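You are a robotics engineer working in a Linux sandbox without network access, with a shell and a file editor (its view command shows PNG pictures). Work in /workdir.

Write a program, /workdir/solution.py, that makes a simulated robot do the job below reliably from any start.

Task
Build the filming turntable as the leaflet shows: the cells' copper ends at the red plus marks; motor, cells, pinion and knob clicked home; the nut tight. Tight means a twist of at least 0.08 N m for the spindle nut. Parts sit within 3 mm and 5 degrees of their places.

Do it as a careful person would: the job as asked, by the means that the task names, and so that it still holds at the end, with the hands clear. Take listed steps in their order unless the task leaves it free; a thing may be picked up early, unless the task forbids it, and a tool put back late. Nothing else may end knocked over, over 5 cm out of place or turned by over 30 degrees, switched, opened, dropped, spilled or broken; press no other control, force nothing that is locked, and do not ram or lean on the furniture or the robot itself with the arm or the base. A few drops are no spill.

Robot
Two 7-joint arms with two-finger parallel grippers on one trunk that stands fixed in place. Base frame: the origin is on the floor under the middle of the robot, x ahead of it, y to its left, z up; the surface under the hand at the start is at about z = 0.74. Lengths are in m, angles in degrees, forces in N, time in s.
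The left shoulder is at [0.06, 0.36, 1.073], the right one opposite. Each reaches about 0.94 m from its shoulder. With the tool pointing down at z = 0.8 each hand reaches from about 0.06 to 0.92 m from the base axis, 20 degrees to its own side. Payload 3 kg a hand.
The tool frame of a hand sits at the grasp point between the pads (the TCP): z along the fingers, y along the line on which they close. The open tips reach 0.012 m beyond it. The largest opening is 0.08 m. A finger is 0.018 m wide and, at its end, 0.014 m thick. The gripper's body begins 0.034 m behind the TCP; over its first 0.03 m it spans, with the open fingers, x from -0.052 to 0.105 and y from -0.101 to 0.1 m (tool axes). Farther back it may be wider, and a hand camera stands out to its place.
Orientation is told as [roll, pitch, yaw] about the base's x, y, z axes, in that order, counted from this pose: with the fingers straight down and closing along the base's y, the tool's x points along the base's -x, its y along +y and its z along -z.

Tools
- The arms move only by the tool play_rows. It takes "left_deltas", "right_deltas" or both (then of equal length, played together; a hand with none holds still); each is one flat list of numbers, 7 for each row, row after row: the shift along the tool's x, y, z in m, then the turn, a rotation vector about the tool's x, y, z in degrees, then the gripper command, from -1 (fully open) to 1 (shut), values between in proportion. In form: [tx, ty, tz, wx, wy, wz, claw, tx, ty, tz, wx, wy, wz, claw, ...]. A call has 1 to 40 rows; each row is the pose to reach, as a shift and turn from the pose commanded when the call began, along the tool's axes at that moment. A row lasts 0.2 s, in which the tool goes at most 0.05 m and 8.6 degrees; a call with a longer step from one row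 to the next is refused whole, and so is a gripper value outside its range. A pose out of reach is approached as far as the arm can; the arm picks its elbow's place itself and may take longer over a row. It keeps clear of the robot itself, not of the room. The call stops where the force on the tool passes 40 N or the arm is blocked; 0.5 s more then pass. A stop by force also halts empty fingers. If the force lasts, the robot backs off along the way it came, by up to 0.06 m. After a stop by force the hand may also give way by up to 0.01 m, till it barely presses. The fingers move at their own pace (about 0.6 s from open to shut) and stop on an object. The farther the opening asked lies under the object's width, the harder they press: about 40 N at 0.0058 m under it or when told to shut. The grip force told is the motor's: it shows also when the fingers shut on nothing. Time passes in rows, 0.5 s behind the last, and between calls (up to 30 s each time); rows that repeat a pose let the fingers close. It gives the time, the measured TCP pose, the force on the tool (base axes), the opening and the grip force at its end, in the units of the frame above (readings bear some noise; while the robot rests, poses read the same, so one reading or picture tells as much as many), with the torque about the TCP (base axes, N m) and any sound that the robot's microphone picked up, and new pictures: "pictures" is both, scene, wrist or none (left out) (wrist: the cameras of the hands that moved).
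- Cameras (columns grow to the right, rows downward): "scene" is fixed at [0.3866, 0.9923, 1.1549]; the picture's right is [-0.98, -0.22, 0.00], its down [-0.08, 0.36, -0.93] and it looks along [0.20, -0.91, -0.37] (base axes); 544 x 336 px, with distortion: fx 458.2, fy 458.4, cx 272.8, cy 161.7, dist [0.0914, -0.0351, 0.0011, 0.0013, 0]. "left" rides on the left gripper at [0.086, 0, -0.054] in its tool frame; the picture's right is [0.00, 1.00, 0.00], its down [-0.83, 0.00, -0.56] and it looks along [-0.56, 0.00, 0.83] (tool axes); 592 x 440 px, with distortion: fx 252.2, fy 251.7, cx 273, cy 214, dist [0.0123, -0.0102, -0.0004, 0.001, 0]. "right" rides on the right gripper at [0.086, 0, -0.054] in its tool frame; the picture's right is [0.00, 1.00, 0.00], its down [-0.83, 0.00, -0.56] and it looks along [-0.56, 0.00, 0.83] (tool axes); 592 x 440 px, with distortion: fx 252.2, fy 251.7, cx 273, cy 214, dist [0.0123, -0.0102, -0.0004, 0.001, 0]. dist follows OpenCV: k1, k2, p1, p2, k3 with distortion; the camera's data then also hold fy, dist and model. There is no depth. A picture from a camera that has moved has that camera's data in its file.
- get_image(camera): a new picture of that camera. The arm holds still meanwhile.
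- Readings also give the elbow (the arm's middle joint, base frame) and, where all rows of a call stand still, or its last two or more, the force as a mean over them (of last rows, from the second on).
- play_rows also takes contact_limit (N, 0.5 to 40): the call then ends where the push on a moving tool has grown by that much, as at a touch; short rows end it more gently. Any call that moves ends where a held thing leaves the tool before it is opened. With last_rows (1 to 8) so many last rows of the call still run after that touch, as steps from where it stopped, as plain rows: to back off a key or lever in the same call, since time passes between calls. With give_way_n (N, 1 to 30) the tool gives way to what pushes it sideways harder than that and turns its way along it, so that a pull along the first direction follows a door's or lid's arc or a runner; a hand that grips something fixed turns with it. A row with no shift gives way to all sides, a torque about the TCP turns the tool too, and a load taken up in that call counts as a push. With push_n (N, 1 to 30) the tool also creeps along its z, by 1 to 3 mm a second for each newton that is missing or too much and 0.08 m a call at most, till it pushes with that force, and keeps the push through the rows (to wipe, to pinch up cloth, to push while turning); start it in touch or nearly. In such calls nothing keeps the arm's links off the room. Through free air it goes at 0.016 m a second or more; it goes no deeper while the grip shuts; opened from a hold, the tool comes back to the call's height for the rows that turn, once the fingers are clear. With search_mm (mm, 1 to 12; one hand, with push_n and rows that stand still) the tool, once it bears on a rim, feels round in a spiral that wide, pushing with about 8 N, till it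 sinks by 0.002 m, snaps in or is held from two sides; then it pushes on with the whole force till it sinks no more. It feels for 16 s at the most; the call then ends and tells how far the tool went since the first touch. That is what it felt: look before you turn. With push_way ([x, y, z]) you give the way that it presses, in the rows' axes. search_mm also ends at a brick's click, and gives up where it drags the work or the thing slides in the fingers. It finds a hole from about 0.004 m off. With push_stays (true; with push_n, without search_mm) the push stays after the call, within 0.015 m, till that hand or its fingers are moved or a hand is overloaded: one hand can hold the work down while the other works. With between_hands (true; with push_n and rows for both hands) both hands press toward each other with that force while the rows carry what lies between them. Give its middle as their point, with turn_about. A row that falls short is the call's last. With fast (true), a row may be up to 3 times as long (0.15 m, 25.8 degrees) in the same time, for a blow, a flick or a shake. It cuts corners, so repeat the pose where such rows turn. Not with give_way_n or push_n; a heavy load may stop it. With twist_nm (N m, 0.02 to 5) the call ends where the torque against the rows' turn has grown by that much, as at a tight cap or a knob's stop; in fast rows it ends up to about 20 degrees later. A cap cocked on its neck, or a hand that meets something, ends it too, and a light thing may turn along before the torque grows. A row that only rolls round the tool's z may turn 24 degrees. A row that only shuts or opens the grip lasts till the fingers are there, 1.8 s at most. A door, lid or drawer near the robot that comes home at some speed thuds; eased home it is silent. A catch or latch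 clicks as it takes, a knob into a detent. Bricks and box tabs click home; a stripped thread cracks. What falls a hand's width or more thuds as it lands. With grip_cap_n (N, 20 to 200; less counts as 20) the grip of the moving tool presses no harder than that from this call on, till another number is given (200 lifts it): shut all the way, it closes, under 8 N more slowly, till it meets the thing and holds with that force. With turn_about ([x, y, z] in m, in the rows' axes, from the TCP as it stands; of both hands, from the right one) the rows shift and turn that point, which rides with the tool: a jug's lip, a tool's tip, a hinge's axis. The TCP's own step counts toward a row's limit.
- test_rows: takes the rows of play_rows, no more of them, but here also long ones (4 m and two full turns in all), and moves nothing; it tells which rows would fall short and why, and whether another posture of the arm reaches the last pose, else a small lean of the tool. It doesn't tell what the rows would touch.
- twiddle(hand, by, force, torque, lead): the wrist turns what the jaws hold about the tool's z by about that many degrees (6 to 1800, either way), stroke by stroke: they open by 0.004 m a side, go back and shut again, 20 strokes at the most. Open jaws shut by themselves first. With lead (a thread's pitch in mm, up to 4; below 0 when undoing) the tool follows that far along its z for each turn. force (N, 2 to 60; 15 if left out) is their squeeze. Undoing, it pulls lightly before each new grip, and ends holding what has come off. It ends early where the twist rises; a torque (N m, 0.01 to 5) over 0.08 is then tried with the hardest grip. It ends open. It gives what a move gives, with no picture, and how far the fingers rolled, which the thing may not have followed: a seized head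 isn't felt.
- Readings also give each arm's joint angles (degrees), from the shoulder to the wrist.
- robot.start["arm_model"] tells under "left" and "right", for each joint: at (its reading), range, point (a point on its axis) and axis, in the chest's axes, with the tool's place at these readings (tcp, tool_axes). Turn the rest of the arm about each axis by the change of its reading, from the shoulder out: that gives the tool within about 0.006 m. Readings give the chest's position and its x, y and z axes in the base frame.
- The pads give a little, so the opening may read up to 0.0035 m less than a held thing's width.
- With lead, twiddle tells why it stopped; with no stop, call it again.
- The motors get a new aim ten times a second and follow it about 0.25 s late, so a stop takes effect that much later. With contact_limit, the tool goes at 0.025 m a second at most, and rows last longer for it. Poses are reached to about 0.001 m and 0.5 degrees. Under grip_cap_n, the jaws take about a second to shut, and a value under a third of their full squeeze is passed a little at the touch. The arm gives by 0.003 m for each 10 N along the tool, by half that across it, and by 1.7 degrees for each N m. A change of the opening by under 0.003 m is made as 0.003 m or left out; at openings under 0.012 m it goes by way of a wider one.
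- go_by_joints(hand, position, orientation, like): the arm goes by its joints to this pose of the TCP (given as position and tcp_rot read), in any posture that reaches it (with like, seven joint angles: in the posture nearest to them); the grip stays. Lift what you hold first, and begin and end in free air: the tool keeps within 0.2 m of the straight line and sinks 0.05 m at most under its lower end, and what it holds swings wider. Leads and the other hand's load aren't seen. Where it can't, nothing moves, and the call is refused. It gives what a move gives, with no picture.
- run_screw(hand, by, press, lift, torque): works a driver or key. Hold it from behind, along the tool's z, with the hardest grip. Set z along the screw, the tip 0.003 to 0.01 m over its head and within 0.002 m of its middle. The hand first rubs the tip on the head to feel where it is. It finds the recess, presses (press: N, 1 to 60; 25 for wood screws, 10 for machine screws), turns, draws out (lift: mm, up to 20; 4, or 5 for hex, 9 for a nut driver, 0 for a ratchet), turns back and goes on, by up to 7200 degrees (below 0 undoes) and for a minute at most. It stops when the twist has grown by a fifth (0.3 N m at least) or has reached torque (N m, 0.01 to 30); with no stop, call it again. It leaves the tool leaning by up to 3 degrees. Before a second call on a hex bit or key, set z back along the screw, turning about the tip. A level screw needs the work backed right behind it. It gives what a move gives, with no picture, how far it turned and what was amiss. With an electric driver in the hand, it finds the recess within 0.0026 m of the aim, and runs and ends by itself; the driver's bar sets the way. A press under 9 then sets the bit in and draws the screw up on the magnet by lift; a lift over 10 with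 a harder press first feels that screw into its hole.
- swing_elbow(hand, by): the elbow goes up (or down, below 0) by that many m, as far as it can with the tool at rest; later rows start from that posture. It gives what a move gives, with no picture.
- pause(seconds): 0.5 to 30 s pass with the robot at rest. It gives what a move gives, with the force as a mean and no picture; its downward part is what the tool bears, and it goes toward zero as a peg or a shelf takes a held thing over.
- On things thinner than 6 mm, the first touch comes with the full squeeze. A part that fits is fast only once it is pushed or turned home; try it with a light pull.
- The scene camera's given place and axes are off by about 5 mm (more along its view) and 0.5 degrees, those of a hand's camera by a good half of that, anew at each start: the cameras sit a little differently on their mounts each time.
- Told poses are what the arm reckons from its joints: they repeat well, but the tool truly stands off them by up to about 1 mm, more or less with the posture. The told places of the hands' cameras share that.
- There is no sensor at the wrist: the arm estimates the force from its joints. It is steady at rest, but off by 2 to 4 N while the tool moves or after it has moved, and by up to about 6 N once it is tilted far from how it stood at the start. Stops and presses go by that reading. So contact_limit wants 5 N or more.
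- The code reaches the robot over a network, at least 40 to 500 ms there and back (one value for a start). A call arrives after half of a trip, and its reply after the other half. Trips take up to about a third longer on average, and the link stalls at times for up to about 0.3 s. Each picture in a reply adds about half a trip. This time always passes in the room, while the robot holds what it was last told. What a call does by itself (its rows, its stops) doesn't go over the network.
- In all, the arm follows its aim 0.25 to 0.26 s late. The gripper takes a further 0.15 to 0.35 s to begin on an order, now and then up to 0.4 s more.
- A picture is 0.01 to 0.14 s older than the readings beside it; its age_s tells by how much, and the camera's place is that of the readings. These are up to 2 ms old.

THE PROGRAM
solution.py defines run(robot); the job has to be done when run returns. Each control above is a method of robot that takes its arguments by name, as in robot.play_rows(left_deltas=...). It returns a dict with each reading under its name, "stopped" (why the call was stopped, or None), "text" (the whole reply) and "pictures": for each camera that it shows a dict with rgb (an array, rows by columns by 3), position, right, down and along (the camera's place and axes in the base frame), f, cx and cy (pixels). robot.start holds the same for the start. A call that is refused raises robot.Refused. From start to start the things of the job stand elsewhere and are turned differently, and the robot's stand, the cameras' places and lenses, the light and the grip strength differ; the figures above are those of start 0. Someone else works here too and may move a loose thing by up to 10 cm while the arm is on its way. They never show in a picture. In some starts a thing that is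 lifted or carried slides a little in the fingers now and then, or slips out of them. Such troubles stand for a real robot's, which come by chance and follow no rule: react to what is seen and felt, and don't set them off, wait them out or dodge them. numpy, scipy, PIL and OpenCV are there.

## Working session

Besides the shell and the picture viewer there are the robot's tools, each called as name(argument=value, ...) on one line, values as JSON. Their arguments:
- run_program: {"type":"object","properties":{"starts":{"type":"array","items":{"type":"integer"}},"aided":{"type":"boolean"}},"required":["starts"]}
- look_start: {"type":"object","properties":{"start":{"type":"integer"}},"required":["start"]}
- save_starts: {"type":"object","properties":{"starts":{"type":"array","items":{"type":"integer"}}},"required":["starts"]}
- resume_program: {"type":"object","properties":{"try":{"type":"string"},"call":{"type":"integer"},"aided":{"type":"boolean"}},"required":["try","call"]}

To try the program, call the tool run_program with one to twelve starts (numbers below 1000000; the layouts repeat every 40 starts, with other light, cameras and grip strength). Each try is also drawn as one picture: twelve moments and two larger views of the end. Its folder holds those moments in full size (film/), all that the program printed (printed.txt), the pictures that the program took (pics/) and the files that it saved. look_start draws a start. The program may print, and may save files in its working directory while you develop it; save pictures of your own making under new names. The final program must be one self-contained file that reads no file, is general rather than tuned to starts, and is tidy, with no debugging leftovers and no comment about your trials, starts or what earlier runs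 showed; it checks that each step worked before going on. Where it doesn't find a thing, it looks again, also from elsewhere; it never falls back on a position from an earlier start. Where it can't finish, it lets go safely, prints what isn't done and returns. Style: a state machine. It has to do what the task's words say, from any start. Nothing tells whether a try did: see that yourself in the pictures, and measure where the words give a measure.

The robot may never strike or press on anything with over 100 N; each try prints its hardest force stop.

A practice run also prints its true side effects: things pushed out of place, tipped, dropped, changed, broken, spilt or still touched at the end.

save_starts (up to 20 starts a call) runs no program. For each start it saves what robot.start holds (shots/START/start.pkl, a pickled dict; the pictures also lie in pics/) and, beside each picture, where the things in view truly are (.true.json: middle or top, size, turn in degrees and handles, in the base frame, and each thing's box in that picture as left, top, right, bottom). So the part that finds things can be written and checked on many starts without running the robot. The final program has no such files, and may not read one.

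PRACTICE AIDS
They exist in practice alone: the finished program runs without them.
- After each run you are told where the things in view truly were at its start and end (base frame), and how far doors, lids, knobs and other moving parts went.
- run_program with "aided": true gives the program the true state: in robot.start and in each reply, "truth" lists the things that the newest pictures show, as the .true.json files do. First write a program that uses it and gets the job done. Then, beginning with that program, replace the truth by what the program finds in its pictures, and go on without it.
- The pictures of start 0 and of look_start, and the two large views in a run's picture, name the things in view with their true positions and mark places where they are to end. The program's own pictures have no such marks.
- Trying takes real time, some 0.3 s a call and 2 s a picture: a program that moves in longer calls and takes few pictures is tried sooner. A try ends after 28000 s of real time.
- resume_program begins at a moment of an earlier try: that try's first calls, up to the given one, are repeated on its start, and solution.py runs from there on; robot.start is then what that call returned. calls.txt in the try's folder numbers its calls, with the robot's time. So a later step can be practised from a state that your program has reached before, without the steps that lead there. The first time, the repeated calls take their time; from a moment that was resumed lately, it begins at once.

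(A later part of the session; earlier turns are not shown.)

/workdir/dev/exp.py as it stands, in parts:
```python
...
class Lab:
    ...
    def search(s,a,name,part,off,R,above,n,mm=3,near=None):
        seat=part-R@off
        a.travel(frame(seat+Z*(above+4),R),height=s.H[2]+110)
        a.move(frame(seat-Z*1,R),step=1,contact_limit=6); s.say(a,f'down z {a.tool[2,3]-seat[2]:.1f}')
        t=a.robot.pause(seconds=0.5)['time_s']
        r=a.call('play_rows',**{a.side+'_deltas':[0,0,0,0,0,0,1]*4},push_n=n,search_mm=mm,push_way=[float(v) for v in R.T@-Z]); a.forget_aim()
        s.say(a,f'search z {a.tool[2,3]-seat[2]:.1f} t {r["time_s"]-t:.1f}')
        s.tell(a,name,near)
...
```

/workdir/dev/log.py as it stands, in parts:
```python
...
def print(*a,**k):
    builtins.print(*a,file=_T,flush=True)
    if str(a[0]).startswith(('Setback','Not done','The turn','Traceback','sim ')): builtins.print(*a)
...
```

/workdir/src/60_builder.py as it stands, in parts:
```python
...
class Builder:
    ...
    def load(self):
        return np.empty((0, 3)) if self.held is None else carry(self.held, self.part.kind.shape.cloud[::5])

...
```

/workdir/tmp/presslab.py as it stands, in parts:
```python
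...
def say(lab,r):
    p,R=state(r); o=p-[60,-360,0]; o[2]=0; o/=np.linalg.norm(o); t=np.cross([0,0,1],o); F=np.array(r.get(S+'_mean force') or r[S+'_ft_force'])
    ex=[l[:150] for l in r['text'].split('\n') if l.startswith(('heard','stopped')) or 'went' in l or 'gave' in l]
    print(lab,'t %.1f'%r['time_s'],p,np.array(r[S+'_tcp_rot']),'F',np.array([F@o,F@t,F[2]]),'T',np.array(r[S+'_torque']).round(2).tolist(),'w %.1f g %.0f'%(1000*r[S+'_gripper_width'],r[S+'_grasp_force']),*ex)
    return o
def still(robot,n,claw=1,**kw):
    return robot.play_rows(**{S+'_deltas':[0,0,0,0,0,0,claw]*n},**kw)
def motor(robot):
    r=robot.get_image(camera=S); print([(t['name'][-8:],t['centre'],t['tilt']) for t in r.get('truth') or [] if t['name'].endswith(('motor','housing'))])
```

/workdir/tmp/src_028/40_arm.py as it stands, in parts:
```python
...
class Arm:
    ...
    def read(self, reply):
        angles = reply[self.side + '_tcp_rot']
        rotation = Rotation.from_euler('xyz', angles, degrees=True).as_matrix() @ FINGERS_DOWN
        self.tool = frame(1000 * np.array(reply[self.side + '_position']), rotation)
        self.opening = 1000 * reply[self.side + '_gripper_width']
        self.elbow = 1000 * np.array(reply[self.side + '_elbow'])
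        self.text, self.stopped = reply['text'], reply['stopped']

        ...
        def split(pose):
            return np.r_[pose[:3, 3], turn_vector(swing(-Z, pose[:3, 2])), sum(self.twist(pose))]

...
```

run_program(starts=[57,58,59,60,61,62,63,64,66,67,68,69], aided=true)

```text
start 57: the program ran to its end; ended at 970 s after 490 calls; force stops 0; side effects: none; picture: runs/029_start57/film.png
truly, at the start (base frame, m): small gear middle [0.633, -0.127, 0.754], turned -91.0 degrees; large gear middle [0.794, -0.329, 0.755], turned 132.0 degrees; orange roller middle [0.77, 0.148, 0.756], turned 133.0 degrees; orange roller middle [0.807, 0.069, 0.756], turned -129.0 degrees; orange roller middle [0.731, 0.112, 0.756], turned 70.0 degrees; black platter middle [0.767, 0.349, 0.762], turned 152.0 degrees; display plinth middle [0.748, -0.214, 0.764], turned -145.0 degrees; gear motor middle [0.582, -0.148, 0.761], turned 24.0 degrees; green cell middle [0.549, 0.218, 0.755], turned -90.0 degrees; green cell middle [0.595, 0.208, 0.755], turned 43.0 degrees; brass pinion middle [0.67, -0.155, 0.759], turned -90.0 degrees; speed knob middle [0.624, -0.366, 0.756], turned -69.0 degrees; spindle nut middle [0.829, -0.24, 0.754], turned 166.0 degrees; turntable housing middle [0.657, -0.005, 0.78], turned -90.0 degrees; blue kit board middle [0.705, -0.005, 0.753], turned -90.0 degrees; turntable leaflet middle [0.975, -0.005, 0.873], turned -90.0 degrees
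truly, at the end (base frame, m): black platter middle [0.671, -0.013, 0.794], turned 105.0 degrees; display plinth middle [0.67, -0.013, 0.806], turned -150.0 degrees; speed knob middle [0.564, -0.002, 0.778], turned -74.0 degrees
Setback: the left hand did not get there: stopped in row 4 (left hand): the held thing left the tool; the commanded pose is now the measured one
The turntable is built.
sim 970 s, cpu 76 s, rss 359 MB, elbow out [268, 229]

start 58: the program ran to its end; ended at 1023 s after 512 calls; force stops 1, the hardest at 40 N; side effects: none; picture: runs/029_start58/film.png
truly, at the start (base frame, m): small gear middle [0.509, -0.036, 0.754], turned 8.0 degrees; large gear middle [0.63, -0.13, 0.762], turned -90.0 degrees; orange roller middle [0.749, 0.133, 0.756], turned -77.0 degrees; orange roller middle [0.77, 0.21, 0.756], turned 175.0 degrees; orange roller middle [0.758, 0.299, 0.756], turned 8.0 degrees; black platter middle [0.683, 0.468, 0.76], turned 77.0 degrees; display plinth middle [0.748, -0.083, 0.764], turned 58.0 degrees; gear motor middle [0.403, 0.004, 0.753], turned -103.0 degrees; green cell middle [0.532, 0.3, 0.755], turned 48.0 degrees; green cell middle [0.595, 0.26, 0.759], turned -90.0 degrees; brass pinion middle [0.62, -0.055, 0.759], turned -90.0 degrees; speed knob middle [0.492, -0.211, 0.756], turned 19.0 degrees; spindle nut middle [0.673, -0.286, 0.754], turned -92.0 degrees; turntable housing middle [0.607, 0.095, 0.78], turned -90.0 degrees; blue kit board middle [0.655, 0.095, 0.753], turned -90.0 degrees
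truly, at the end (base frame, m): black platter middle [0.62, 0.092, 0.794], turned 116.0 degrees; display plinth middle [0.619, 0.093, 0.806], turned 78.0 degrees; speed knob middle [0.512, 0.093, 0.778], turned 19.0 degrees; spindle nut middle [0.62, 0.093, 0.809], turned -13.0 degrees
Setback: the small gear is not between the fingers
Setback: the small gear is not where it was
Setback: the roller did not go in
The turntable is built.
sim 1023 s, cpu 75 s, rss 353 MB, elbow out [168, 327]

start 59: the program ran to its end; ended at 976 s after 475 calls; force stops 0; side effects: none; picture: runs/029_start59/film.png
truly, at the start (base frame, m): small gear middle [0.457, -0.204, 0.746], turned -134.0 degrees; large gear middle [0.741, -0.29, 0.755], turned 115.0 degrees; orange roller middle [0.775, -0.048, 0.756], turned 28.0 degrees; orange roller middle [0.739, 0.0, 0.756], turned 5.0 degrees; orange roller middle [0.751, 0.082, 0.756], turned 102.0 degrees; black platter middle [0.677, 0.413, 0.76], turned -27.0 degrees; display plinth middle [0.743, -0.145, 0.764], turned -157.0 degrees; gear motor middle [0.445, -0.107, 0.753], turned 61.0 degrees; green cell middle [0.457, 0.246, 0.747], turned 8.0 degrees; green cell middle [0.595, 0.21, 0.759], turned -90.0 degrees; brass pinion middle [0.62, -0.105, 0.759], turned -90.0 degrees; speed knob middle [0.459, -0.281, 0.748], turned -151.0 degrees; spindle nut middle [0.643, -0.296, 0.754], turned -145.0 degrees; turntable housing middle [0.607, 0.045, 0.78], turned -90.0 degrees; blue kit board middle [0.655, 0.045, 0.753], turned -90.0 degrees; turntable leaflet middle [0.929, 0.063, 0.873], turned -91.0 degrees
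truly, at the end (base frame, m): black platter middle [0.624, 0.043, 0.794], turned -86.0 degrees; display plinth middle [0.625, 0.043, 0.806], turned -47.0 degrees; speed knob middle [0.516, 0.044, 0.778], turned -152.0 degrees; spindle nut middle [0.624, 0.044, 0.809], turned -44.0 degrees
The turntable is built.
sim 976 s, cpu 69 s, rss 357 MB, elbow out [213, 270]

start 60: the program ran to its end; ended at 1062 s after 473 calls; force stops 0; side effects: none; picture: runs/029_start60/film.png
truly, at the start (base frame, m): small gear middle [0.549, -0.203, 0.754], turned 1.0 degrees; large gear middle [0.786, -0.259, 0.755], turned 25.0 degrees; orange roller middle [0.686, 0.209, 0.756], turned -113.0 degrees; orange roller middle [0.811, 0.013, 0.756], turned -179.0 degrees; orange roller middle [0.796, -0.179, 0.756], turned 75.0 degrees; black platter middle [0.702, 0.374, 0.759], turned -55.0 degrees; display plinth middle [0.824, -0.051, 0.764], turned 153.0 degrees; gear motor middle [0.544, -0.25, 0.761], turned -90.0 degrees; green cell middle [0.549, 0.191, 0.755], turned 135.0 degrees; green cell middle [0.645, 0.16, 0.759], turned -90.0 degrees; brass pinion middle [0.67, -0.155, 0.759], turned -90.0 degrees; speed knob middle [0.599, -0.388, 0.756], turned -103.0 degrees; spindle nut middle [0.71, -0.342, 0.754], turned 26.0 degrees; turntable housing middle [0.657, -0.005, 0.78], turned -90.0 degrees; blue kit board middle [0.705, -0.005, 0.753], turned -90.0 degrees
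truly, at the end (base frame, m): black platter middle [0.673, -0.006, 0.794], turned -82.0 degrees; display plinth middle [0.673, -0.006, 0.806], turned 113.0 degrees; speed knob middle [0.565, -0.005, 0.778], turned -104.0 degrees; spindle nut middle [0.673, -0.006, 0.809], turned 26.0 degrees
The turntable is built.
sim 1062 s, cpu 71 s, rss 352 MB, elbow out [251, 228]

start 61: the program ran to its end; ended at 1093 s after 498 calls; force stops 0; side effects: none; picture: runs/029_start61/film.png
truly, at the start (base frame, m): small gear middle [0.582, -0.157, 0.754], turned -153.0 degrees; large gear middle [0.638, -0.285, 0.755], turned 71.0 degrees; orange roller middle [0.736, -0.024, 0.756], turned -87.0 degrees; orange roller middle [0.769, -0.028, 0.756], turned -6.0 degrees; orange roller middle [0.765, 0.032, 0.756], turned -173.0 degrees; black platter middle [0.656, 0.344, 0.763], turned 49.0 degrees; display plinth middle [0.768, -0.09, 0.764], turned 17.0 degrees; gear motor middle [0.459, 0.174, 0.753], turned 114.0 degrees; green cell middle [0.52, 0.123, 0.755], turned -64.0 degrees; green cell middle [0.595, 0.16, 0.759], turned -90.0 degrees; brass pinion middle [0.62, -0.155, 0.759], turned -90.0 degrees; speed knob middle [0.531, -0.313, 0.756], turned 176.0 degrees; spindle nut middle [0.693, -0.372, 0.754], turned -160.0 degrees; turntable housing middle [0.607, -0.005, 0.78], turned -90.0 degrees; blue kit board middle [0.655, -0.005, 0.753], turned -90.0 degrees; turntable leaflet middle [0.925, -0.005, 0.873], turned -90.0 degrees
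truly, at the end (base frame, m): black platter middle [0.624, -0.005, 0.794], turned 18.0 degrees; display plinth middle [0.624, -0.006, 0.806], turned 137.0 degrees; speed knob middle [0.516, -0.006, 0.778], turned 176.0 degrees; spindle nut middle [0.624, -0.006, 0.809], turned -154.0 degrees
Setback: the roller is not where it was
The turntable is built.
sim 1093 s, cpu 76 s, rss 351 MB, elbow out [241, 241]

start 62: the program ran to its end; ended at 1019 s after 509 calls; force stops 0; side effects: none; picture: runs/029_start62/film.png
truly, at the start (base frame, m): small gear middle [0.504, -0.152, 0.746], turned 89.0 degrees; large gear middle [0.804, -0.319, 0.755], turned -137.0 degrees; orange roller middle [0.817, 0.005, 0.756], turned -65.0 degrees; orange roller middle [0.842, 0.198, 0.756], turned 156.0 degrees; orange roller middle [0.704, 0.137, 0.756], turned -24.0 degrees; black platter middle [0.72, 0.385, 0.758], turned -94.0 degrees; display plinth middle [0.83, -0.196, 0.764], turned -5.0 degrees; gear motor middle [0.58, -0.17, 0.761], turned 126.0 degrees; green cell middle [0.561, 0.247, 0.755], turned 72.0 degrees; green cell middle [0.606, 0.122, 0.755], turned -134.0 degrees; brass pinion middle [0.67, -0.155, 0.759], turned -90.0 degrees; speed knob middle [0.553, -0.289, 0.756], turned 180.0 degrees; spindle nut middle [0.729, -0.285, 0.754], turned -170.0 degrees; turntable housing middle [0.657, -0.005, 0.78], turned -90.0 degrees; blue kit board middle [0.705, -0.005, 0.753], turned -90.0 degrees
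truly, at the end (base frame, m): black platter middle [0.676, -0.006, 0.794], turned -108.0 degrees; display plinth middle [0.675, -0.006, 0.806], turned 4.0 degrees; speed knob middle [0.568, -0.004, 0.778], turned 179.0 degrees; spindle nut middle [0.676, -0.006, 0.809], turned -145.0 degrees
The turntable is built.
sim 1019 s, cpu 76 s, rss 349 MB, elbow out [240, 229]

start 63: the program ran to its end; ended at 1058 s after 531 calls; force stops 0; side effects: none; picture: runs/029_start63/film.png
truly, at the start (base frame, m): small gear middle [0.506, -0.215, 0.746], turned 163.0 degrees; large gear middle [0.776, -0.301, 0.755], turned -132.0 degrees; orange roller middle [0.681, 0.12, 0.756], turned -173.0 degrees; orange roller middle [0.804, -0.037, 0.756], turned 94.0 degrees; orange roller middle [0.825, 0.073, 0.756], turned 38.0 degrees; black platter middle [0.719, 0.372, 0.759], turned 41.0 degrees; display plinth middle [0.737, -0.149, 0.764], turned -12.0 degrees; gear motor middle [0.521, 0.055, 0.753], turned -3.0 degrees; green cell middle [0.503, 0.136, 0.747], turned -88.0 degrees; green cell middle [0.645, 0.16, 0.759], turned -90.0 degrees; brass pinion middle [0.67, -0.155, 0.759], turned -90.0 degrees; speed knob middle [0.641, -0.331, 0.756], turned 5.0 degrees; spindle nut middle [0.848, -0.261, 0.754], turned 133.0 degrees; turntable housing middle [0.657, -0.005, 0.78], turned -90.0 degrees; blue kit board middle [0.705, -0.005, 0.753], turned -90.0 degrees
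truly, at the end (base frame, m): black platter middle [0.672, -0.005, 0.794], turned 75.0 degrees; display plinth middle [0.672, -0.005, 0.806], turned 28.0 degrees; speed knob middle [0.564, -0.005, 0.778], turned 4.0 degrees; spindle nut middle [0.672, -0.005, 0.809], turned -154.0 degrees
Setback: no good grip on the roller
Setback: the roller is not where it was
The turntable is built.
sim 1058 s, cpu 78 s, rss 356 MB, elbow out [264, 229]

start 64: the program ran to its end; ended at 1047 s after 460 calls; force stops 0; side effects: none; picture: runs/029_start64/film.png
truly, at the start (base frame, m): small gear middle [0.629, -0.148, 0.754], turned 41.0 degrees; large gear middle [0.744, -0.304, 0.755], turned -155.0 degrees; orange roller middle [0.703, 0.118, 0.756], turned 145.0 degrees; orange roller middle [0.832, 0.018, 0.756], turned -97.0 degrees; orange roller middle [0.85, 0.163, 0.756], turned 73.0 degrees; black platter middle [0.768, 0.35, 0.762], turned 99.0 degrees; display plinth middle [0.782, -0.2, 0.764], turned -118.0 degrees; gear motor middle [0.547, -0.255, 0.761], turned 75.0 degrees; green cell middle [0.479, 0.075, 0.747], turned -47.0 degrees; green cell middle [0.645, 0.16, 0.759], turned -90.0 degrees; brass pinion middle [0.67, -0.155, 0.759], turned -90.0 degrees; speed knob middle [0.564, -0.331, 0.756], turned -131.0 degrees; spindle nut middle [0.695, -0.4, 0.754], turned 105.0 degrees; turntable housing middle [0.657, -0.005, 0.78], turned -90.0 degrees; blue kit board middle [0.705, -0.005, 0.753], turned -90.0 degrees
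truly, at the end (base frame, m): black platter middle [0.675, -0.006, 0.794], turned 134.0 degrees; display plinth middle [0.675, -0.006, 0.806], turned -110.0 degrees; speed knob middle [0.567, -0.005, 0.778], turned -132.0 degrees; spindle nut middle [0.675, -0.006, 0.809], turned 157.0 degrees
The turntable is built.
sim 1047 s, cpu 68 s, rss 352 MB, elbow out [232, 235]

start 66: the program ran to its end; ended at 1003 s after 499 calls; force stops 0; side effects: none; picture: runs/029_start66/film.png
truly, at the start (base frame, m): small gear middle [0.509, -0.079, 0.754], turned 100.0 degrees; large gear middle [0.724, -0.235, 0.755], turned -134.0 degrees; orange roller middle [0.753, 0.182, 0.756], turned -82.0 degrees; orange roller middle [0.657, 0.283, 0.756], turned -26.0 degrees; orange roller middle [0.771, 0.034, 0.756], turned 140.0 degrees; black platter middle [0.747, 0.443, 0.761], turned -168.0 degrees; display plinth middle [0.757, -0.047, 0.764], turned -65.0 degrees; gear motor middle [0.497, -0.145, 0.761], turned 119.0 degrees; green cell middle [0.5, 0.262, 0.755], turned 152.0 degrees; green cell middle [0.595, 0.304, 0.755], turned 6.0 degrees; brass pinion middle [0.62, -0.055, 0.759], turned -90.0 degrees; speed knob middle [0.597, -0.295, 0.756], turned 49.0 degrees; spindle nut middle [0.627, -0.247, 0.754], turned 79.0 degrees; turntable housing middle [0.607, 0.095, 0.78], turned -90.0 degrees; blue kit board middle [0.655, 0.095, 0.753], turned -90.0 degrees
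truly, at the end (base frame, m): black platter middle [0.623, 0.093, 0.794], turned 123.0 degrees; display plinth middle [0.623, 0.094, 0.806], turned -46.0 degrees; speed knob middle [0.516, 0.093, 0.778], turned 48.0 degrees; spindle nut middle [0.624, 0.093, 0.809], turned 127.0 degrees
The turntable is built.
sim 1003 s, cpu 76 s, rss 351 MB, elbow out [168, 306]

start 67: the program ran to its end; ended at 1026 s after 500 calls; force stops 0; side effects: none; picture: runs/029_start67/film.png
truly, at the start (base frame, m): small gear middle [0.568, -0.158, 0.754], turned 54.0 degrees; large gear middle [0.713, -0.207, 0.755], turned 86.0 degrees; orange roller middle [0.76, 0.013, 0.756], turned 46.0 degrees; orange roller middle [0.771, 0.117, 0.756], turned -162.0 degrees; orange roller middle [0.775, 0.186, 0.756], turned -55.0 degrees; black platter middle [0.748, 0.445, 0.761], turned -86.0 degrees; display plinth middle [0.72, -0.105, 0.764], turned -90.0 degrees; gear motor middle [0.41, -0.047, 0.753], turned 19.0 degrees; green cell middle [0.51, 0.332, 0.755], turned 148.0 degrees; green cell middle [0.596, 0.331, 0.755], turned 154.0 degrees; brass pinion middle [0.62, -0.055, 0.759], turned -90.0 degrees; speed knob middle [0.575, -0.243, 0.756], turned 49.0 degrees; spindle nut middle [0.804, -0.157, 0.754], turned 171.0 degrees; turntable housing middle [0.607, 0.095, 0.78], turned -90.0 degrees; blue kit board middle [0.655, 0.095, 0.753], turned -90.0 degrees; turntable leaflet middle [0.932, 0.103, 0.873], turned -90.0 degrees
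truly, at the end (base frame, m): black platter middle [0.623, 0.092, 0.794], turned 131.0 degrees; display plinth middle [0.622, 0.093, 0.806], turned -74.0 degrees; speed knob middle [0.515, 0.098, 0.778], turned 46.0 degrees
Setback: the roller is not where it was
The turntable is built.
sim 1026 s, cpu 76 s, rss 354 MB, elbow out [179, 306]

start 68: the program ran to its end; ended at 1109 s after 504 calls; force stops 0; side effects: none; picture: runs/029_start68/film.png
truly, at the start (base frame, m): small gear middle [0.521, -0.159, 0.746], turned 62.0 degrees; large gear middle [0.774, -0.248, 0.755], turned -65.0 degrees; orange roller middle [0.735, 0.175, 0.756], turned 107.0 degrees; orange roller middle [0.794, 0.098, 0.756], turned -53.0 degrees; orange roller middle [0.767, 0.246, 0.756], turned -108.0 degrees; black platter middle [0.742, 0.428, 0.759], turned -117.0 degrees; display plinth middle [0.814, 0.022, 0.764], turned -72.0 degrees; gear motor middle [0.527, -0.084, 0.757], turned -1.0 degrees; green cell middle [0.512, 0.244, 0.747], turned 141.0 degrees; green cell middle [0.639, 0.246, 0.755], turned 40.0 degrees; brass pinion middle [0.67, -0.105, 0.759], turned -90.0 degrees; speed knob middle [0.542, -0.258, 0.756], turned -14.0 degrees; spindle nut middle [0.729, -0.178, 0.754], turned 67.0 degrees; turntable housing middle [0.657, 0.045, 0.78], turned -90.0 degrees; blue kit board middle [0.705, 0.045, 0.753], turned -90.0 degrees
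truly, at the end (base frame, m): black platter middle [0.674, 0.045, 0.794], turned -118.0 degrees; display plinth middle [0.674, 0.046, 0.806], turned -23.0 degrees; speed knob middle [0.566, 0.045, 0.778], turned -15.0 degrees
Setback: the roller is not where it was
The turntable is built.
sim 1109 s, cpu 77 s, rss 341 MB, elbow out [228, 261]

start 69: the program ran to its end; ended at 1244 s after 601 calls; force stops 0; side effects: none; picture: runs/029_start69/film.png
truly, at the start (base frame, m): small gear middle [0.526, -0.106, 0.746], turned -2.0 degrees; large gear middle [0.828, -0.197, 0.755], turned 23.0 degrees; orange roller middle [0.8, 0.135, 0.756], turned 173.0 degrees; orange roller middle [0.849, 0.076, 0.756], turned -3.0 degrees; orange roller middle [0.83, 0.011, 0.756], turned -3.0 degrees; black platter middle [0.736, 0.433, 0.763], turned -95.0 degrees; display plinth middle [0.769, -0.054, 0.764], turned -167.0 degrees; gear motor middle [0.541, -0.154, 0.761], turned 33.0 degrees; green cell middle [0.561, 0.227, 0.755], turned -34.0 degrees; green cell middle [0.628, 0.229, 0.755], turned -87.0 degrees; brass pinion middle [0.67, -0.055, 0.759], turned -90.0 degrees; speed knob middle [0.64, -0.291, 0.756], turned 48.0 degrees; spindle nut middle [0.68, -0.236, 0.754], turned -22.0 degrees; turntable housing middle [0.657, 0.095, 0.78], turned -90.0 degrees; blue kit board middle [0.705, 0.095, 0.753], turned -90.0 degrees
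truly, at the end (base frame, m): black platter middle [0.672, 0.094, 0.794], turned -85.0 degrees; display plinth middle [0.672, 0.094, 0.806], turned -147.0 degrees; speed knob middle [0.564, 0.094, 0.778], turned 48.0 degrees
Setback: the left hand did not get there: stopped in row 7 (left hand): the held thing left the tool; the commanded pose is now the measured one
Setback: the left hand did not get there: stopped in row 5 (left hand): the held thing left the tool; the commanded pose is now the measured one
Setback: the roller has moved
Setback: the roller is not where it was
The turntable is built.
sim 1244 s, cpu 93 s, rss 356 MB, elbow out [166, 312]
```

```bash
cd /workdir; cat > tmp/chk.py <<'E'
import sys,re,glob,numpy as np,collections
D=collections.defaultdict(list)
for f in sys.argv[1:]:
    L=open(f).read().split('\n')
    for i,l in enumerate(L):
        m=re.search(r'CHECK (.*?)  H .* off \[(.*?)\] ang (\S+) q (\S+) true off \[(.*?)\] tilt (\S+)',l)
        if m and not L[i-1].startswith('Setback'):
            D[m[1]].append((np.linalg.norm([float(x) for x in m[2].split()]),float(m[3]),float(m[4]),float(m[5].split()[2]),float(m[6]),f.split('/')[1]))
for k,v in D.items():
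    A=np.array([x[:5] for x in v]); print('%-11s n %3d seen off max %.1f ang max %.1f q min %.2f | true dz %.1f..%.1f tilt max %.0f'%(k,len(A),A[:,0].max(),A[:,1].max(),A[:,2].min(),A[:,3].min(),A[:,3].max(),A[:,4].max()),v[A[:,4].argmax()][5])
E
python3 tmp/chk.py runs/02[789]_start*/trace.txt; grep -h -B1 "TIGHTEN" runs/029_start*/trace.txt | grep twist | cut -c1-200; grep -c THUMB runs/029_start*/trace.txt | grep -v ":0"; grep -h -c search_mm runs/029_start*/trace.txt | tr '\n' ' '
```

```text
motor       n  28 seen off max 1.5 ang max 3.0 q min 0.39 | true dz -0.7..0.3 tilt max 0 027_start44
cell        n  56 seen off max 2.4 ang max 2.2 q min 0.39 | true dz -0.4..1.2 tilt max 157 029_start64
pinion      n  28 seen off max 1.3 ang max 1.4 q min 0.40 | true dz 0.1..0.8 tilt max 0 027_start44
small gear  n  28 seen off max 2.1 ang max 3.3 q min 0.38 | true dz -0.8..0.4 tilt max 0 027_start44
large gear  n  28 seen off max 1.5 ang max 2.5 q min 0.26 | true dz -0.5..0.5 tilt max 0 027_start44
roller      n  84 seen off max 2.2 ang max 3.8 q min 0.27 | true dz -1.0..0.5 tilt max 157 029_start63
knob        n  28 seen off max 0.7 ang max 3.7 q min 0.43 | true dz -0.6..0.3 tilt max 0 027_start44
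platter     n  28 seen off max 0.9 ang max 0.6 q min 0.52 | true dz -1.5..-0.3 tilt max 0 027_start44
nut         n  28 seen off max 1.7 ang max 2.0 q min 0.59 | true dz -0.5..0.5 tilt max 0 027_start44
plinth      n  28 seen off max 1.4 ang max 2.0 q min 0.64 | true dz -0.7..0.3 tilt max 0 027_start44
       {'push_n': 8, 'twist_nm': 0.16}  rise 0.2 F [ 0.6 -0.1  1.1] w 25.0 the torque grew by the amount asked
       {'push_n': 8, 'twist_nm': 0.16}  rise -0.3 F [ 3.   0.3 -2.8] w 24.1 the torque grew by the amount asked
       {'push_n': 8, 'twist_nm': 0.16}  rise 0.5 F [ 0.3 -0.1 -0.4] w 24.6 the torque grew by the amount asked
       {'push_n': 8, 'twist_nm': 0.16}  rise -0.7 F [ 0.  -2.1  0. ] w 24.6 the torque grew by the amount asked
       {'push_n': 8, 'twist_nm': 0.16}  rise -0.1 F [0.3 1.  0.4] w 24.9 the torque grew by the amount asked
       {'push_n': 8, 'twist_nm': 0.16}  rise -0.3 F [-1.2  0.4  2.4] w 24.6 the torque grew by the amount asked
       {'push_n': 8, 'twist_nm': 0.16}  rise 1.0 F [-0.4 -1.8 -1.2] w 24.0 the torque grew by the amount asked
       {'push_n': 8, 'twist_nm': 0.16}  rise -0.5 F [ 1.5  2.  -1.3] w 24.8 the torque grew by the amount asked
       {'push_n': 8, 'twist_nm': 0.16}  rise 0.6 F [ 1.4 -0.6  0.3] w 25.0 the torque grew by the amount asked
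       {'push_n': 8, 'twist_nm': 0.16}  rise -0.6 F [-1.4 -0.2 -0.3] w 24.7 the torque grew by the amount asked
       {'push_n': 8, 'twist_nm': 0.16}  rise 0.4 F [-0.2  1.1  0. ] w 24.6 the torque grew by the amount asked
       {'push_n': 8, 'twist_nm': 0.16}  rise -0.1 F [ 3.6  1.8 -0.8] w 25.0 the torque grew by the amount asked
runs/029_start58/trace.txt:1
runs/029_start61/trace.txt:1
runs/029_start62/trace.txt:2
runs/029_start66/trace.txt:1
4 4 2 0 0 1 0 0 1 0 0 1 
```

```bash
cd /workdir && grep -n -B5 -A3 "passed its limit" runs/029_start58/trace.txt | cut -c1-220; echo; grep -n -B6 -A2 "did not go in" runs/029_start58/trace.txt | cut -c1-220; echo; grep -n -B5 -A6 "no good grip" runs/029_start63/trace.txt | cut -c1-220
```

```text
110-       {'contact_limit': 6}  F [1.9 0.5 4.5] w 23.4 
111- 582 c344 PICK roller held [-0.6  0.   5.8] pitch 0.1 w 15.0 true [0.8 0.9 5.7]
112- 595 c351 ALIGN roller held [-0.6  0.   7.4] pitch 0.1 w 15.0 true [-0.3 -0.7  5.8] H [619.2  92.9 747.7] yaw -0.7 q 0.35 true [621.   93.7] -1.0 REL [-2.   1.   1.6] tilt 1
113-       {'contact_limit': 6}  rise 10.1 F [1.3 0.5 2.1] w 15.0 touch
114-       {'push_n': 8}  rise 10.0 F [-0.1  1.4  7.4] w 15.0 
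115:       {'push_n': 8, 'search_mm': 3}  rise 9.2 F [0.2 0.6 9.7] w 15.0 the force on the tool passed its limit at 40 N (the readings are from after the stop) the left tool went since the first touch: [0.001, 0.0026, -0
116-Setback: the roller did not go in
117- 605 c355 INSERT roller 
118- 613 c361 ALIGN roller held [-0.6  0.   7.4] pitch 0.1 w 15.0 true [-0.  -0.4  5.6] H [619.2  92.9 747.7] yaw -0.8 q 0.33 true [621.   93.7] -1.0 REL [-2.2  0.5  1.9] tilt 3

110-       {'contact_limit': 6}  F [1.9 0.5 4.5] w 23.4 
111- 582 c344 PICK roller held [-0.6  0.   5.8] pitch 0.1 w 15.0 true [0.8 0.9 5.7]
112- 595 c351 ALIGN roller held [-0.6  0.   7.4] pitch 0.1 w 15.0 true [-0.3 -0.7  5.8] H [619.2  92.9 747.7] yaw -0.7 q 0.35 true [621.   93.7] -1.0 REL [-2.   1.   1.6] tilt 1
113-       {'contact_limit': 6}  rise 10.1 F [1.3 0.5 2.1] w 15.0 touch
114-       {'push_n': 8}  rise 10.0 F [-0.1  1.4  7.4] w 15.0 
115-       {'push_n': 8, 'search_mm': 3}  rise 9.2 F [0.2 0.6 9.7] w 15.0 the force on the tool passed its limit at 40 N (the readings are from after the stop) the left tool went since the first touch: [0.001, 0.0026, -0
116:Setback: the roller did not go in
117- 605 c355 INSERT roller 
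118- 613 c361 ALIGN roller held [-0.6  0.   7.4] pitch 0.1 w 15.0 true [-0.  -0.4  5.6] H [619.2  92.9 747.7] yaw -0.8 q 0.33 true [621.   93.7] -1.0 REL [-2.2  0.5  1.9] tilt 3

66- 341 c201 PRESS large gear 
67- 349 c207 CHECK large gear  H [673.2  -3.9 748.2] yaw -0.3 q 0.38 true [674.  -5.] 0.0 | off [-0.2 -0.  -0.1] ang 1.7 q 0.40 true off [-0.2 -1.1 -0.2] tilt 0
68- 365 c216 LOCATE roller [824.6  72.1 756. ] tilt 90 yaw -143  err [-0.4 -0.9 -0. ] true tilt 0 yaw 38.0
69- 365 c216 PLAN roller left cost 9.7 lean 20/20 STAGE w 21 in hand [-0. -0.  8.]
70-       {'contact_limit': 6}  F [-0.8 -0.6 -1.2] w 29.4 
71:Setback: no good grip on the roller
72- 383 c225 PICK roller 
73- 403 c235 LOCATE roller [803.7 -35.6 756.4] tilt 90 yaw 96  err [-0.3  1.4  0.4] true tilt 0 yaw 94.0
74- 403 c235 PLAN roller right cost 8.1 lean 20/0 STAGE w 22 in hand [0. 0. 8.]
75-       {'contact_limit': 6}  F [-0.5 -0.7  2.4] w 30.3 
76- 414 c241 PICK roller held [-0.3  0.   7.9] pitch 0.0 w 20.7 true [-0.3  2.4  8.3]
77-       {'contact_limit': 6}  rise 0.1 F [-0.7  0.9  1.3] w 20.7 touch
```

```bash
cd /workdir && for s in 58 61 62 66; do echo == $s; grep -B9 -A1 "THUMB" runs/029_start$s/trace.txt | cut -c1-200; done; grep -c "heard: snap" runs/02[89]_start*/trace.txt | tr '\n' ' '; grep -h -o "heard: .*" runs/02[789]_start*/trace.txt | cut -c1-30 | sort | uniq -c
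```

```text
== 58
       {'push_n': 8}  rise 0.5 F [ 0.8 -0.6  5.2] w 15.7 
 303 c173 INSERT pinion 
       {'push_n': 8}  rise 0.3 F [ 1.2 -0.8  7.3] w 15.7 
       {'push_n': 24}  rise -2.4 F [-0.1 -1.7 21. ] w 16.1 
       {'push_n': 4}  rise -2.3 F [3.5 1.4 6. ] w 15.7 
 310 c176 PRESS pinion 
       {'contact_limit': 6}  F [-2.  -0.8 -1.5] w 9.8 touch
       {'push_n': 24}  F [-4.7 -3.3 19.5] w 10.1  heard: snap
       {'push_n': 4}  F [0.  0.1 6.5] w 9.8 
 323 c183 THUMB pinion 
 330 c189 CHECK pinion  H [621.5  93.9 747.9] yaw -0.8 q 0.40 true [621.   93.7] -1.0 | off [-0.  -0.1  0.9] ang 0.5 q 0.43 true off [-0.8 -0.9  0.7] tilt 0
== 61
       {'push_n': 8}  rise 1.0 F [-1.9  0.1  6.3] w 16.5 
 318 c168 INSERT pinion 
       {'push_n': 8}  rise 1.0 F [-1.7 -0.1  7.8] w 16.5 
       {'push_n': 24}  rise -1.1 F [-3.4 -0.8 21.1] w 16.5 
       {'push_n': 4}  rise -0.8 F [1.7 0.5 6.1] w 16.5 
 325 c171 PRESS pinion 
       {'contact_limit': 6}  F [-0.8  0.   2. ] w 10.5 touch
       {'push_n': 24}  F [-3.5 -2.2 20.8] w 10.8  heard: snap
       {'push_n': 4}  F [ 0.2 -0.8  6.2] w 10.2 
 340 c178 THUMB pinion 
 347 c184 CHECK pinion  H [625.4  -4.9 748.1] yaw 0.1 q 0.42 true [625.  -5.] 0.0 | off [ 0.3 -0.1  0.3] ang 0.6 q 0.48 true off [-0.3 -0.2  0.3] tilt 0
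== 62
 105 c63 INSERT motor 
       {'push_n': 8}  rise 0.9 F [-3.   1.3  7.1] w 26.5 
       {'push_n': 24}  rise -2.2 F [-3.7  0.7 20.6] w 26.5 
       {'push_n': 4}  rise -2.1 F [1.1 3.5 5.8] w 26.5 
 112 c66 PRESS motor 
       {}  F [1.8 2.2 0.8] w 33.2  heard: snap
       {}  F [0.2 2.9 1.6] w 32.6 the held thing left the tool
       {'contact_limit': 6}  F [1.2 0.8 2.9] w 9.2 touch
       {'push_n': 4}  F [1.  0.6 3.9] w 9.4 
 124 c73 THUMB motor 
 131 c79 CHECK motor  H [676.3  -5.7 748.3] yaw -0.7 q 0.40 true [676.   -5.3] -1.0 | off [-0.5 -0.8  0.4] ang 0.6 q 0.47 true off [-0.7 -0.3 -0.3] tilt 0
--
       {'contact_limit': 6}  rise 1.2 F [-0.6  1.1  5.4] w 16.4 
 333 c195 INSERT pinion 
       {'push_n': 8}  rise 1.0 F [-0.8  0.9  7.4] w 16.2 
       {'push_n': 24}  rise -0.0 F [-2.9  0.6 21.3] w 16.2 
       {'push_n': 4}  rise 0.2 F [2.  2.5 6. ] w 16.2 
 339 c198 PRESS pinion 
       {'contact_limit': 6}  F [1.1 0.2 1.7] w 10.4 touch
       {'push_n': 24}  F [-1.5 -1.2 20.1] w 10.5  heard: snap
       {'push_n': 4}  F [ 2.8 -0.1  6.3] w 10.2 
 352 c205 THUMB pinion 
 358 c211 CHECK pinion  H [676.   -5.4 748.2] yaw -1.1 q 0.38 true [676.   -5.3] -1.0 | off [-0.  -0.7  1.1] ang 0.2 q 0.46 true off [-0.9  0.3  0.2] tilt 0
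== 66
       {'contact_limit': 6}  rise 1.9 F [ 0.7 -2.2  1.6] w 16.4 touch
 318 c188 INSERT pinion 
       {'push_n': 8}  rise 1.8 F [-1.2 -1.7  7.4] w 16.4 
       {'push_n': 24}  rise -0.8 F [-2.9  0.2 21.2] w 16.4 
       {'push_n': 4}  rise -0.6 F [-0.3 -2.4  6.2] w 16.4 
 324 c191 PRESS pinion 
       {'contact_limit': 6}  F [-0.4 -1.6  1.4] w 10.5 touch
       {'push_n': 24}  F [-3.2  0.3 20.2] w 11.1  heard: snap
       {'push_n': 4}  F [ 1.1 -1.9  5.6] w 10.3 
 338 c198 THUMB pinion 
 344 c204 CHECK pinion  H [624.7  93.8 748.1] yaw -1.1 q 0.38 true [624.   93.7] -1.0 | off [-0.1 -0.6  0.9] ang 0.1 q 0.43 true off [0.4 0.3 0.6] tilt 0
runs/028_start41/trace.txt:5 runs/028_start42/trace.txt:5 runs/028_start43/trace.txt:5 runs/028_start46/trace.txt:5 runs/028_start50/trace.txt:5 runs/028_start51/trace.txt:5 runs/028_start55/trace.txt:5 runs/028_start56/trace.txt:5 runs/028_start77/trace.txt:5 runs/028_start78/trace.txt:5 runs/029_start57/trace.txt:5 runs/029_start58/trace.txt:5 runs/029_start59/trace.txt:5 runs/029_start60/trace.txt:5 runs/029_start61/trace.txt:5 runs/029_start62/trace.txt:5 runs/029_start63/trace.txt:5 runs/029_start64/trace.txt:5 runs/029_start66/trace.txt:5 runs/029_start67/trace.txt:5 runs/029_start68/trace.txt:5 runs/029_start69/trace.txt:5       1 heard: pop
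    140 heard: snap
```

```bash
cd /workdir && grep -n -B12 -A8 "heard: pop" runs/02[789]_start*/trace.txt | cut -c1-260
```

```text
runs/028_start43/trace.txt-34-       {'push_n': 4}  rise -0.2 F [ 3.  -3.1  4.2] w 13.1 
runs/028_start43/trace.txt-35- 201 c112 PRESS cell 
runs/028_start43/trace.txt-36- 208 c118 CHECK cell  H [675.8  44.9 748.4] yaw -0.3 q 0.32 true [675.  46.] 0.0 | off [ 0.2 -1.2 -1.1] ang 0.3 q 0.43 true off [-0.9  1.3 -0.4] tilt 9
runs/028_start43/trace.txt-37- 223 c126 LOCATE pinion [ 670.7 -104.4  759.5] tilt 0 yaw 0  err [0.7 0.6 0.5] true tilt 0 yaw -90.0
runs/028_start43/trace.txt-38- 223 c126 PLAN pinion right cost 2.6 lean 0/0 seat w 17 in hand [ 0.  0. 10.]
runs/028_start43/trace.txt-39-       {'contact_limit': 6}  F [-0.3  0.7 -1.2] w 25.9 
runs/028_start43/trace.txt-40- 233 c132 PICK pinion held [0.4 0.  9.8] pitch 0.2 w 16.3 true [ 0.8 -0.  10.7]
runs/028_start43/trace.txt-41- 243 c138 ALIGN pinion held [0.4 0.  9.8] pitch 0.2 w 16.3 true [ 0.6 -0.2 10.5] H [674.7  45.3 748.2] yaw -0.2 q 0.38 true [675.  46.] 0.0 REL [-1.1  0.1 -0.6] tilt 0
runs/028_start43/trace.txt-42-       {'contact_limit': 6}  rise 1.8 F [ 1.6 -1.1  2.4] w 16.3 touch
runs/028_start43/trace.txt-43- 246 c139 INSERT pinion 
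runs/028_start43/trace.txt-44-       {'push_n': 8}  rise 1.7 F [ 0.6 -1.5  7.3] w 16.3 
runs/028_start43/trace.txt-45-       {'push_n': 24}  rise -2.9 F [-1.8 -1.1 19. ] w 16.3  heard: snap
runs/028_start43/trace.txt:46:       {'push_n': 4}  rise -2.8 F [2.3 1.6 6.5] w 16.3  heard: pop
runs/028_start43/trace.txt-47- 252 c142 PRESS pinion 
runs/028_start43/trace.txt-48- 261 c148 CHECK pinion  H [674.7  45.2 748.2] yaw -0.1 q 0.40 true [675.  46.] 0.0 | off [-0.1 -0.4  0.5] ang 1.1 q 0.50 true off [ 0.5 -0.2  0.2] tilt 0
runs/028_start43/trace.txt-49- 269 c153 LOCATE small gear [ 595.2 -208.9  753.8] tilt 0 yaw 0  err [ 0.2  0.1 -0.2] true tilt 0 yaw 85.0
runs/028_start43/trace.txt-50- 269 c153 PLAN small gear right cost 3.6 lean 0/0 seat w 13 in hand [ 0.   0.  12.8]
runs/028_start43/trace.txt-51-       {'contact_limit': 6}  F [-0.8  0.7 -1.2] w 20.3 
runs/028_start43/trace.txt-52- 280 c159 PICK small gear held [-0.4  0.  12.8] pitch 0.1 w 11.8 true [-0.1  0.7 12.9]
runs/028_start43/trace.txt-53- 290 c165 ALIGN small gear held [-0.4  0.  12.8] pitch 0.1 w 11.8 true [-0.7 -0.1 12.9] H [674.7  45.1 748.2] yaw -0.3 q 0.38 true [675.  46.] 0.0 REL [-1.   0.4 -0. ] tilt 0
runs/028_start43/trace.txt-54-       {'contact_limit': 6}  rise -0.4 F [-0.2 -0.1  1.2] w 11.8 
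```

```bash
cd /workdir && sed -n 134,146p runs/028_start43/calls.txt | cut -c1-300; python3 - <<'E'
import pickle,numpy as np
np.set_printoptions(precision=2,suppress=True,linewidth=220)
C=pickle.load(open('runs/028_start43/log.pkl','rb'))['calls']
for c in C:
    if 240<c[3]<262: print(round(c[3],1),c[1],{k:v for k,v in c[2].items() if 'deltas' not in k and k!='push_way'},c[4][:3,3],round(c[7],1),c[9],c[10],c[11])
E
grep -rl "pop" runs/*/trace.txt runs/*/printed.txt; cat dev/exp.py | head -60; ls tmp/*.py
```

```text
134 238.4 s play_rows
135 238.5 s get_image
136 241.1 s play_rows
137 241.3 s get_image
138 243.2 s play_rows
139 245.7 s play_rows
140 248.0 s play_rows
141 250.2 s play_rows
142 252.5 s play_rows
143 254.8 s play_rows
144 256.3 s play_rows
145 258.5 s play_rows
146 258.7 s get_image
241.1 play_rows {} [675.1  -6.4 800.5] 16.3 [ 0.4 -1.4 -1. ] [0.14, 0.02, -0.07] ALIGN
243.2 play_rows {} [675.1  -6.3 797.4] 16.3 [-0.4  0.3  0.5] [-0.06, -0.07, 0.01] ALIGN
245.7 play_rows {'contact_limit': 6} [675.   -6.5 788.2] 16.3 [ 1.6 -1.1  2.4] [0.16, 0.06, -0.02] INSERT
248.0 play_rows {'push_n': 8, 'give_way_n': 2} [675.4  -6.2 788.1] 16.3 [ 0.55 -1.49  7.31] [0.16, 0.09, -0.02] PRESS
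250.2 play_rows {'push_n': 24, 'give_way_n': 2} [675.6  -5.4 783.5] 16.3 [-1.78 -1.1  18.97] [-0.02, 0.14, 0.15] PRESS
252.5 play_rows {'push_n': 4, 'give_way_n': 2} [675.2  -5.5 783.6] 16.3 [2.32 1.62 6.48] [0.01, -0.1, 0.16] PRESS
254.8 play_rows {} [675.1  -5.5 783.7] 22.4 [ 0.1   0.41 -1.2 ] [-0.03, -0.2, 0.11] CHECK
256.3 play_rows {} [673.8  -5.8 824.4] 22.4 [ 0.2  0.  -0.6] [-0.1, -0.12, 0.02] CHECK
258.5 play_rows {} [673.8  -5.8 824.3] 80.0 [ 0.24  0.08 -0.63] [-0.11, -0.12, 0.01] CHECK
260.9 play_rows {} [710.8  55.  828.9] 80.0 [-0.4  0.5 -0.8] [-0.09, -0.18, 0.1] CHECK
runs/023_start40/trace.txt
runs/028_start43/trace.txt

import pickle
np.set_printoptions(precision=1,suppress=True,linewidth=200)
class Lab:
    def __init__(s,robot,H):
        s.robot=robot; s.L=Arm(robot,'left'); s.R=Arm(robot,'right'); s.H=np.array([*H,748.0]); s.n=0
    def truth(s,arm=None,name=None,near=None):
        r=s.robot.get_image(camera=arm.side if arm else 'scene')
        s.T=r['truth']
        if arm:
            s.n+=1; pickle.dump(dict(picture=r['pictures'][arm.side],tool=arm.tool,opening=arm.opening,truth=r['truth'],side=arm.side),open(f'v{s.n:02d}.pkl','wb'))
        if name:
            c=[t for t in s.T if name in t['name']]
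            if not c: return None
            if near is not None: c.sort(key=lambda t:np.linalg.norm(np.array(t['centre'])*1000-near))
            return np.array(c[0]['centre'])*1000,c[0]
    def tell(s,arm,name,near=None):
        r=s.truth(arm,name,near)
        print('   truth',name,None if r is None else (r[0]-s.H,'tilt',r[1]['tilt'],'yaw',r[1]['yaw']),[ (np.array(t['centre'])*1000-s.H+[18,0,0],t['yaw'],t['tilt']) for t in s.T if 'housing' in t['name']])
    def say(s,arm,lab):
        extra=[l[:34] if l.startswith('stopped in row') and 'changed by as much' in l else l for l in arm.text.split('\n') if not l.startswith(('left joints','right joints','left_','right_','chest','time_s','pictures','truth','stops so far'))]
        print(lab,arm.tool[:3,3]-s.H,'F',arm.force,'w %.1f'%arm.opening,*extra)
    def pick(s,arm,name,guess,yaw,dz,width,opening=None,pitch=0,cap=200):
        c=np.array(guess,float)
        for i in range(4):
            R=hand_rotation(yaw,pitch)
            arm.travel(frame(c+Z*(dz+40),R),opening=opening or width+16)
            r=s.truth(arm,name,c) or s.truth(None,name,c)
            moved=np.linalg.norm(r[0]-c); c=r[0]
            if moved<3: break
        arm.move(frame(c+Z*(dz+15),R)); arm.move(frame(c+Z*dz,R),step=4,contact_limit=8)
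        arm.asked_opening=0; arm.play([arm.aim]*2,grip_cap_n=cap); arm.play([arm.aim]*4)
        s.say(arm,'grip '+name)
        arm.move(shifted(arm.aim,Z*40),step=10)
        r=s.truth(arm,name,c+Z*40)
        off=inverse(arm.tool)@np.r_[r[0],1]
        print('   in hand',off[:3],r[1]['tilt'],'w',arm.opening)
        return off[:3]
    def press(s,a,name,forces,near=None,**kw):
        for n in forces:
            a.play([a.aim]*6,push_n=n,**kw); s.say(a,f'push {n}')
            if 'heard' in a.text: break
        s.tell(a,name,near)
    def leave(s,a,opening,name,near=None):
        a.set_opening(opening); s.say(a,'open')
        a.move(shifted(a.aim,Z*50),step=10); s.say(a,'up'); s.tell(a,name,near)
    def search(s,a,name,part,off,R,above,n,mm=3,near=None):
        seat=part-R@off
        a.travel(frame(seat+Z*(above+4),R),height=s.H[2]+110)
        a.move(frame(seat-Z*1,R),step=1,contact_limit=6); s.say(a,f'down z {a.tool[2,3]-seat[2]:.1f}')
        t=a.robot.pause(seconds=0.5)['time_s']
        r=a.call('play_rows',**{a.side+'_deltas':[0,0,0,0,0,0,1]*4},push_n=n,search_mm=mm,push_way=[float(v) for v in R.T@-Z]); a.forget_aim()
        s.say(a,f'search z {a.tool[2,3]-seat[2]:.1f} t {r["time_s"]-t:.1f}')
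        s.tell(a,name,near)
    def housing(s,arm=None):
        c,t=s.truth(arm,'housing'); yaw=t['yaw']+90
        s.P=level_frame(c[0],c[1],748,yaw)@frame(X*18); s.yaw=yaw; s.H=s.P[:3,3]; return s.P
    def lower(s,a,name,part,off,R,above,near=None,height=110):
        seat=part-R@off
        a.travel(frame(seat+Z*(above+4),R),height=s.H[2]+height)
tmp/a.py
tmp/chk.py
tmp/cover.py
tmp/e.py
tmp/e1.py
tmp/e2.py
tmp/e22.py
tmp/ed.py
tmp/elb.py
tmp/i1.py
tmp/i2.py
tmp/inside.py
tmp/k1.py
tmp/locq.py
tmp/plus.py
tmp/presslab.py
tmp/pushes.py
tmp/relx.py
tmp/relx2.py
tmp/relx3.py
tmp/slides2.py
tmp/stop.py
tmp/v1.py
tmp/v2.py
tmp/v3.py
tmp/w1.py
```

```bash
cd /workdir && grep -n -B8 -A8 "pop" runs/023_start40/trace.txt | cut -c1-240; cat tmp/presslab.py
```

```text
45- 273 c138 ALIGN pinion held [0.4 0.  7.7] pitch 0.2 w 16.2 true [0.1 0.6 9.1] H [675.   97.2 748.3] yaw -0.8 q 0.36 true [675.   97.7] -1.0 REL [-0.1 -0.3 -1.1] tilt 0
46-       {'contact_limit': 6}  rise 1.5 F [-2.5 -1.7  5. ] w 16.2 
47- 276 c139 INSERT pinion 
48-       {'push_n': 9}  rise 1.5 F [-4.3 -2.9  8.6] w 16.2 
49-       {'push_n': 17}  rise 0.4 F [-7.2 -4.8 15.5] w 16.2 
50-       {'push_n': 24}  rise -0.1 F [-9.3 -6.4 22.9] w 16.2 
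51-       {'push_n': 29}  rise -0.5 F [-10.5  -7.   28.9] w 16.2  heard: snap
52- 289 c143 PRESS pinion 
53:       {}  F [ 0.4 -0.5  0.3] w 22.1  heard: pop
54- 298 c149 CHECK pinion  H [675.5  97.7 748.4] yaw -0.6 q 0.38 true [675.   97.7] -1.0 | off [-0.2  1.2  0.7] ang 0.4 q 0.38 true off [0.1 0.4 1.2] tilt 0
55- 305 c153 LOCATE small gear [499.4 -80.2 745.8] tilt 0 yaw 0  err [ 0.4 -0.2 -0.2] true tilt 0 yaw -61.0
56- 314 c156 PLAN small gear left cost 3.7 lean 0/0 seat w 13 in hand [ 0.   0.  12.8]
57-       swing left [ 259.  186. 1265.]  
58-       swing left [ 278.  208. 1263.]  
59-       {'contact_limit': 6}  F [-0.5  0.3  0.4] w 21.0 
60- 329 c165 PICK small gear held [ 0.2  0.  12.6] pitch -0.4 w 11.3 true [-1.3 -0.9 12.5]
61-       swing left [ 293.  258. 1277.]  
import numpy as np
from scipy.spatial.transform import Rotation
np.set_printoptions(precision=1,suppress=True,linewidth=200)
S='right'
def state(r):
    p=1000*np.array(r[S+'_position']); R=Rotation.from_euler('xyz',r[S+'_tcp_rot'],degrees=True).as_matrix()@np.diag([-1.,1,-1])
    return p,R
def say(lab,r):
    p,R=state(r); o=p-[60,-360,0]; o[2]=0; o/=np.linalg.norm(o); t=np.cross([0,0,1],o); F=np.array(r.get(S+'_mean force') or r[S+'_ft_force'])
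    ex=[l[:150] for l in r['text'].split('\n') if l.startswith(('heard','stopped')) or 'went' in l or 'gave' in l]
    print(lab,'t %.1f'%r['time_s'],p,np.array(r[S+'_tcp_rot']),'F',np.array([F@o,F@t,F[2]]),'T',np.array(r[S+'_torque']).round(2).tolist(),'w %.1f g %.0f'%(1000*r[S+'_gripper_width'],r[S+'_grasp_force']),*ex)
    return o
def still(robot,n,claw=1,**kw):
    return robot.play_rows(**{S+'_deltas':[0,0,0,0,0,0,claw]*n},**kw)
def motor(robot):
    r=robot.get_image(camera=S); print([(t['name'][-8:],t['centre'],t['tilt']) for t in r.get('truth') or [] if t['name'].endswith(('motor','housing'))])
```

```bash
cd /workdir && cp tmp/presslab.py solution.py && cat >> solution.py <<'E'

def run(robot):
    print(robot.start['text'][-700:])
    c=lambda w:1-2*w/80
    def go(dz,w,n=4,**kw):
        return robot.play_rows(**{S+'_deltas':sum([[0,0,dz/1000*(k+1)/n,0,0,0,c(w)] for k in range(n)],[])+[0,0,dz/1000,0,0,0,c(w)]},**kw)
    say('open',go(0,22.4)); say('up',go(-25,22.4)); motor(robot)
    r=robot.get_image(camera=S); print([t for t in r['truth'] if 'pinion' in t['name']])
    say('shut',go(0,10)); say('down',go(25,10,12,contact_limit=6))
    for f in (8,16,24,30,4): say('push %d'%f,still(robot,8,c(10),push_n=f,give_way_n=2))
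    say('up',go(-25,10)); r=robot.get_image(camera=S); print([t for t in r['truth'] if 'pinion' in t['name']]); motor(robot)
E
```

```text
(no output)
```

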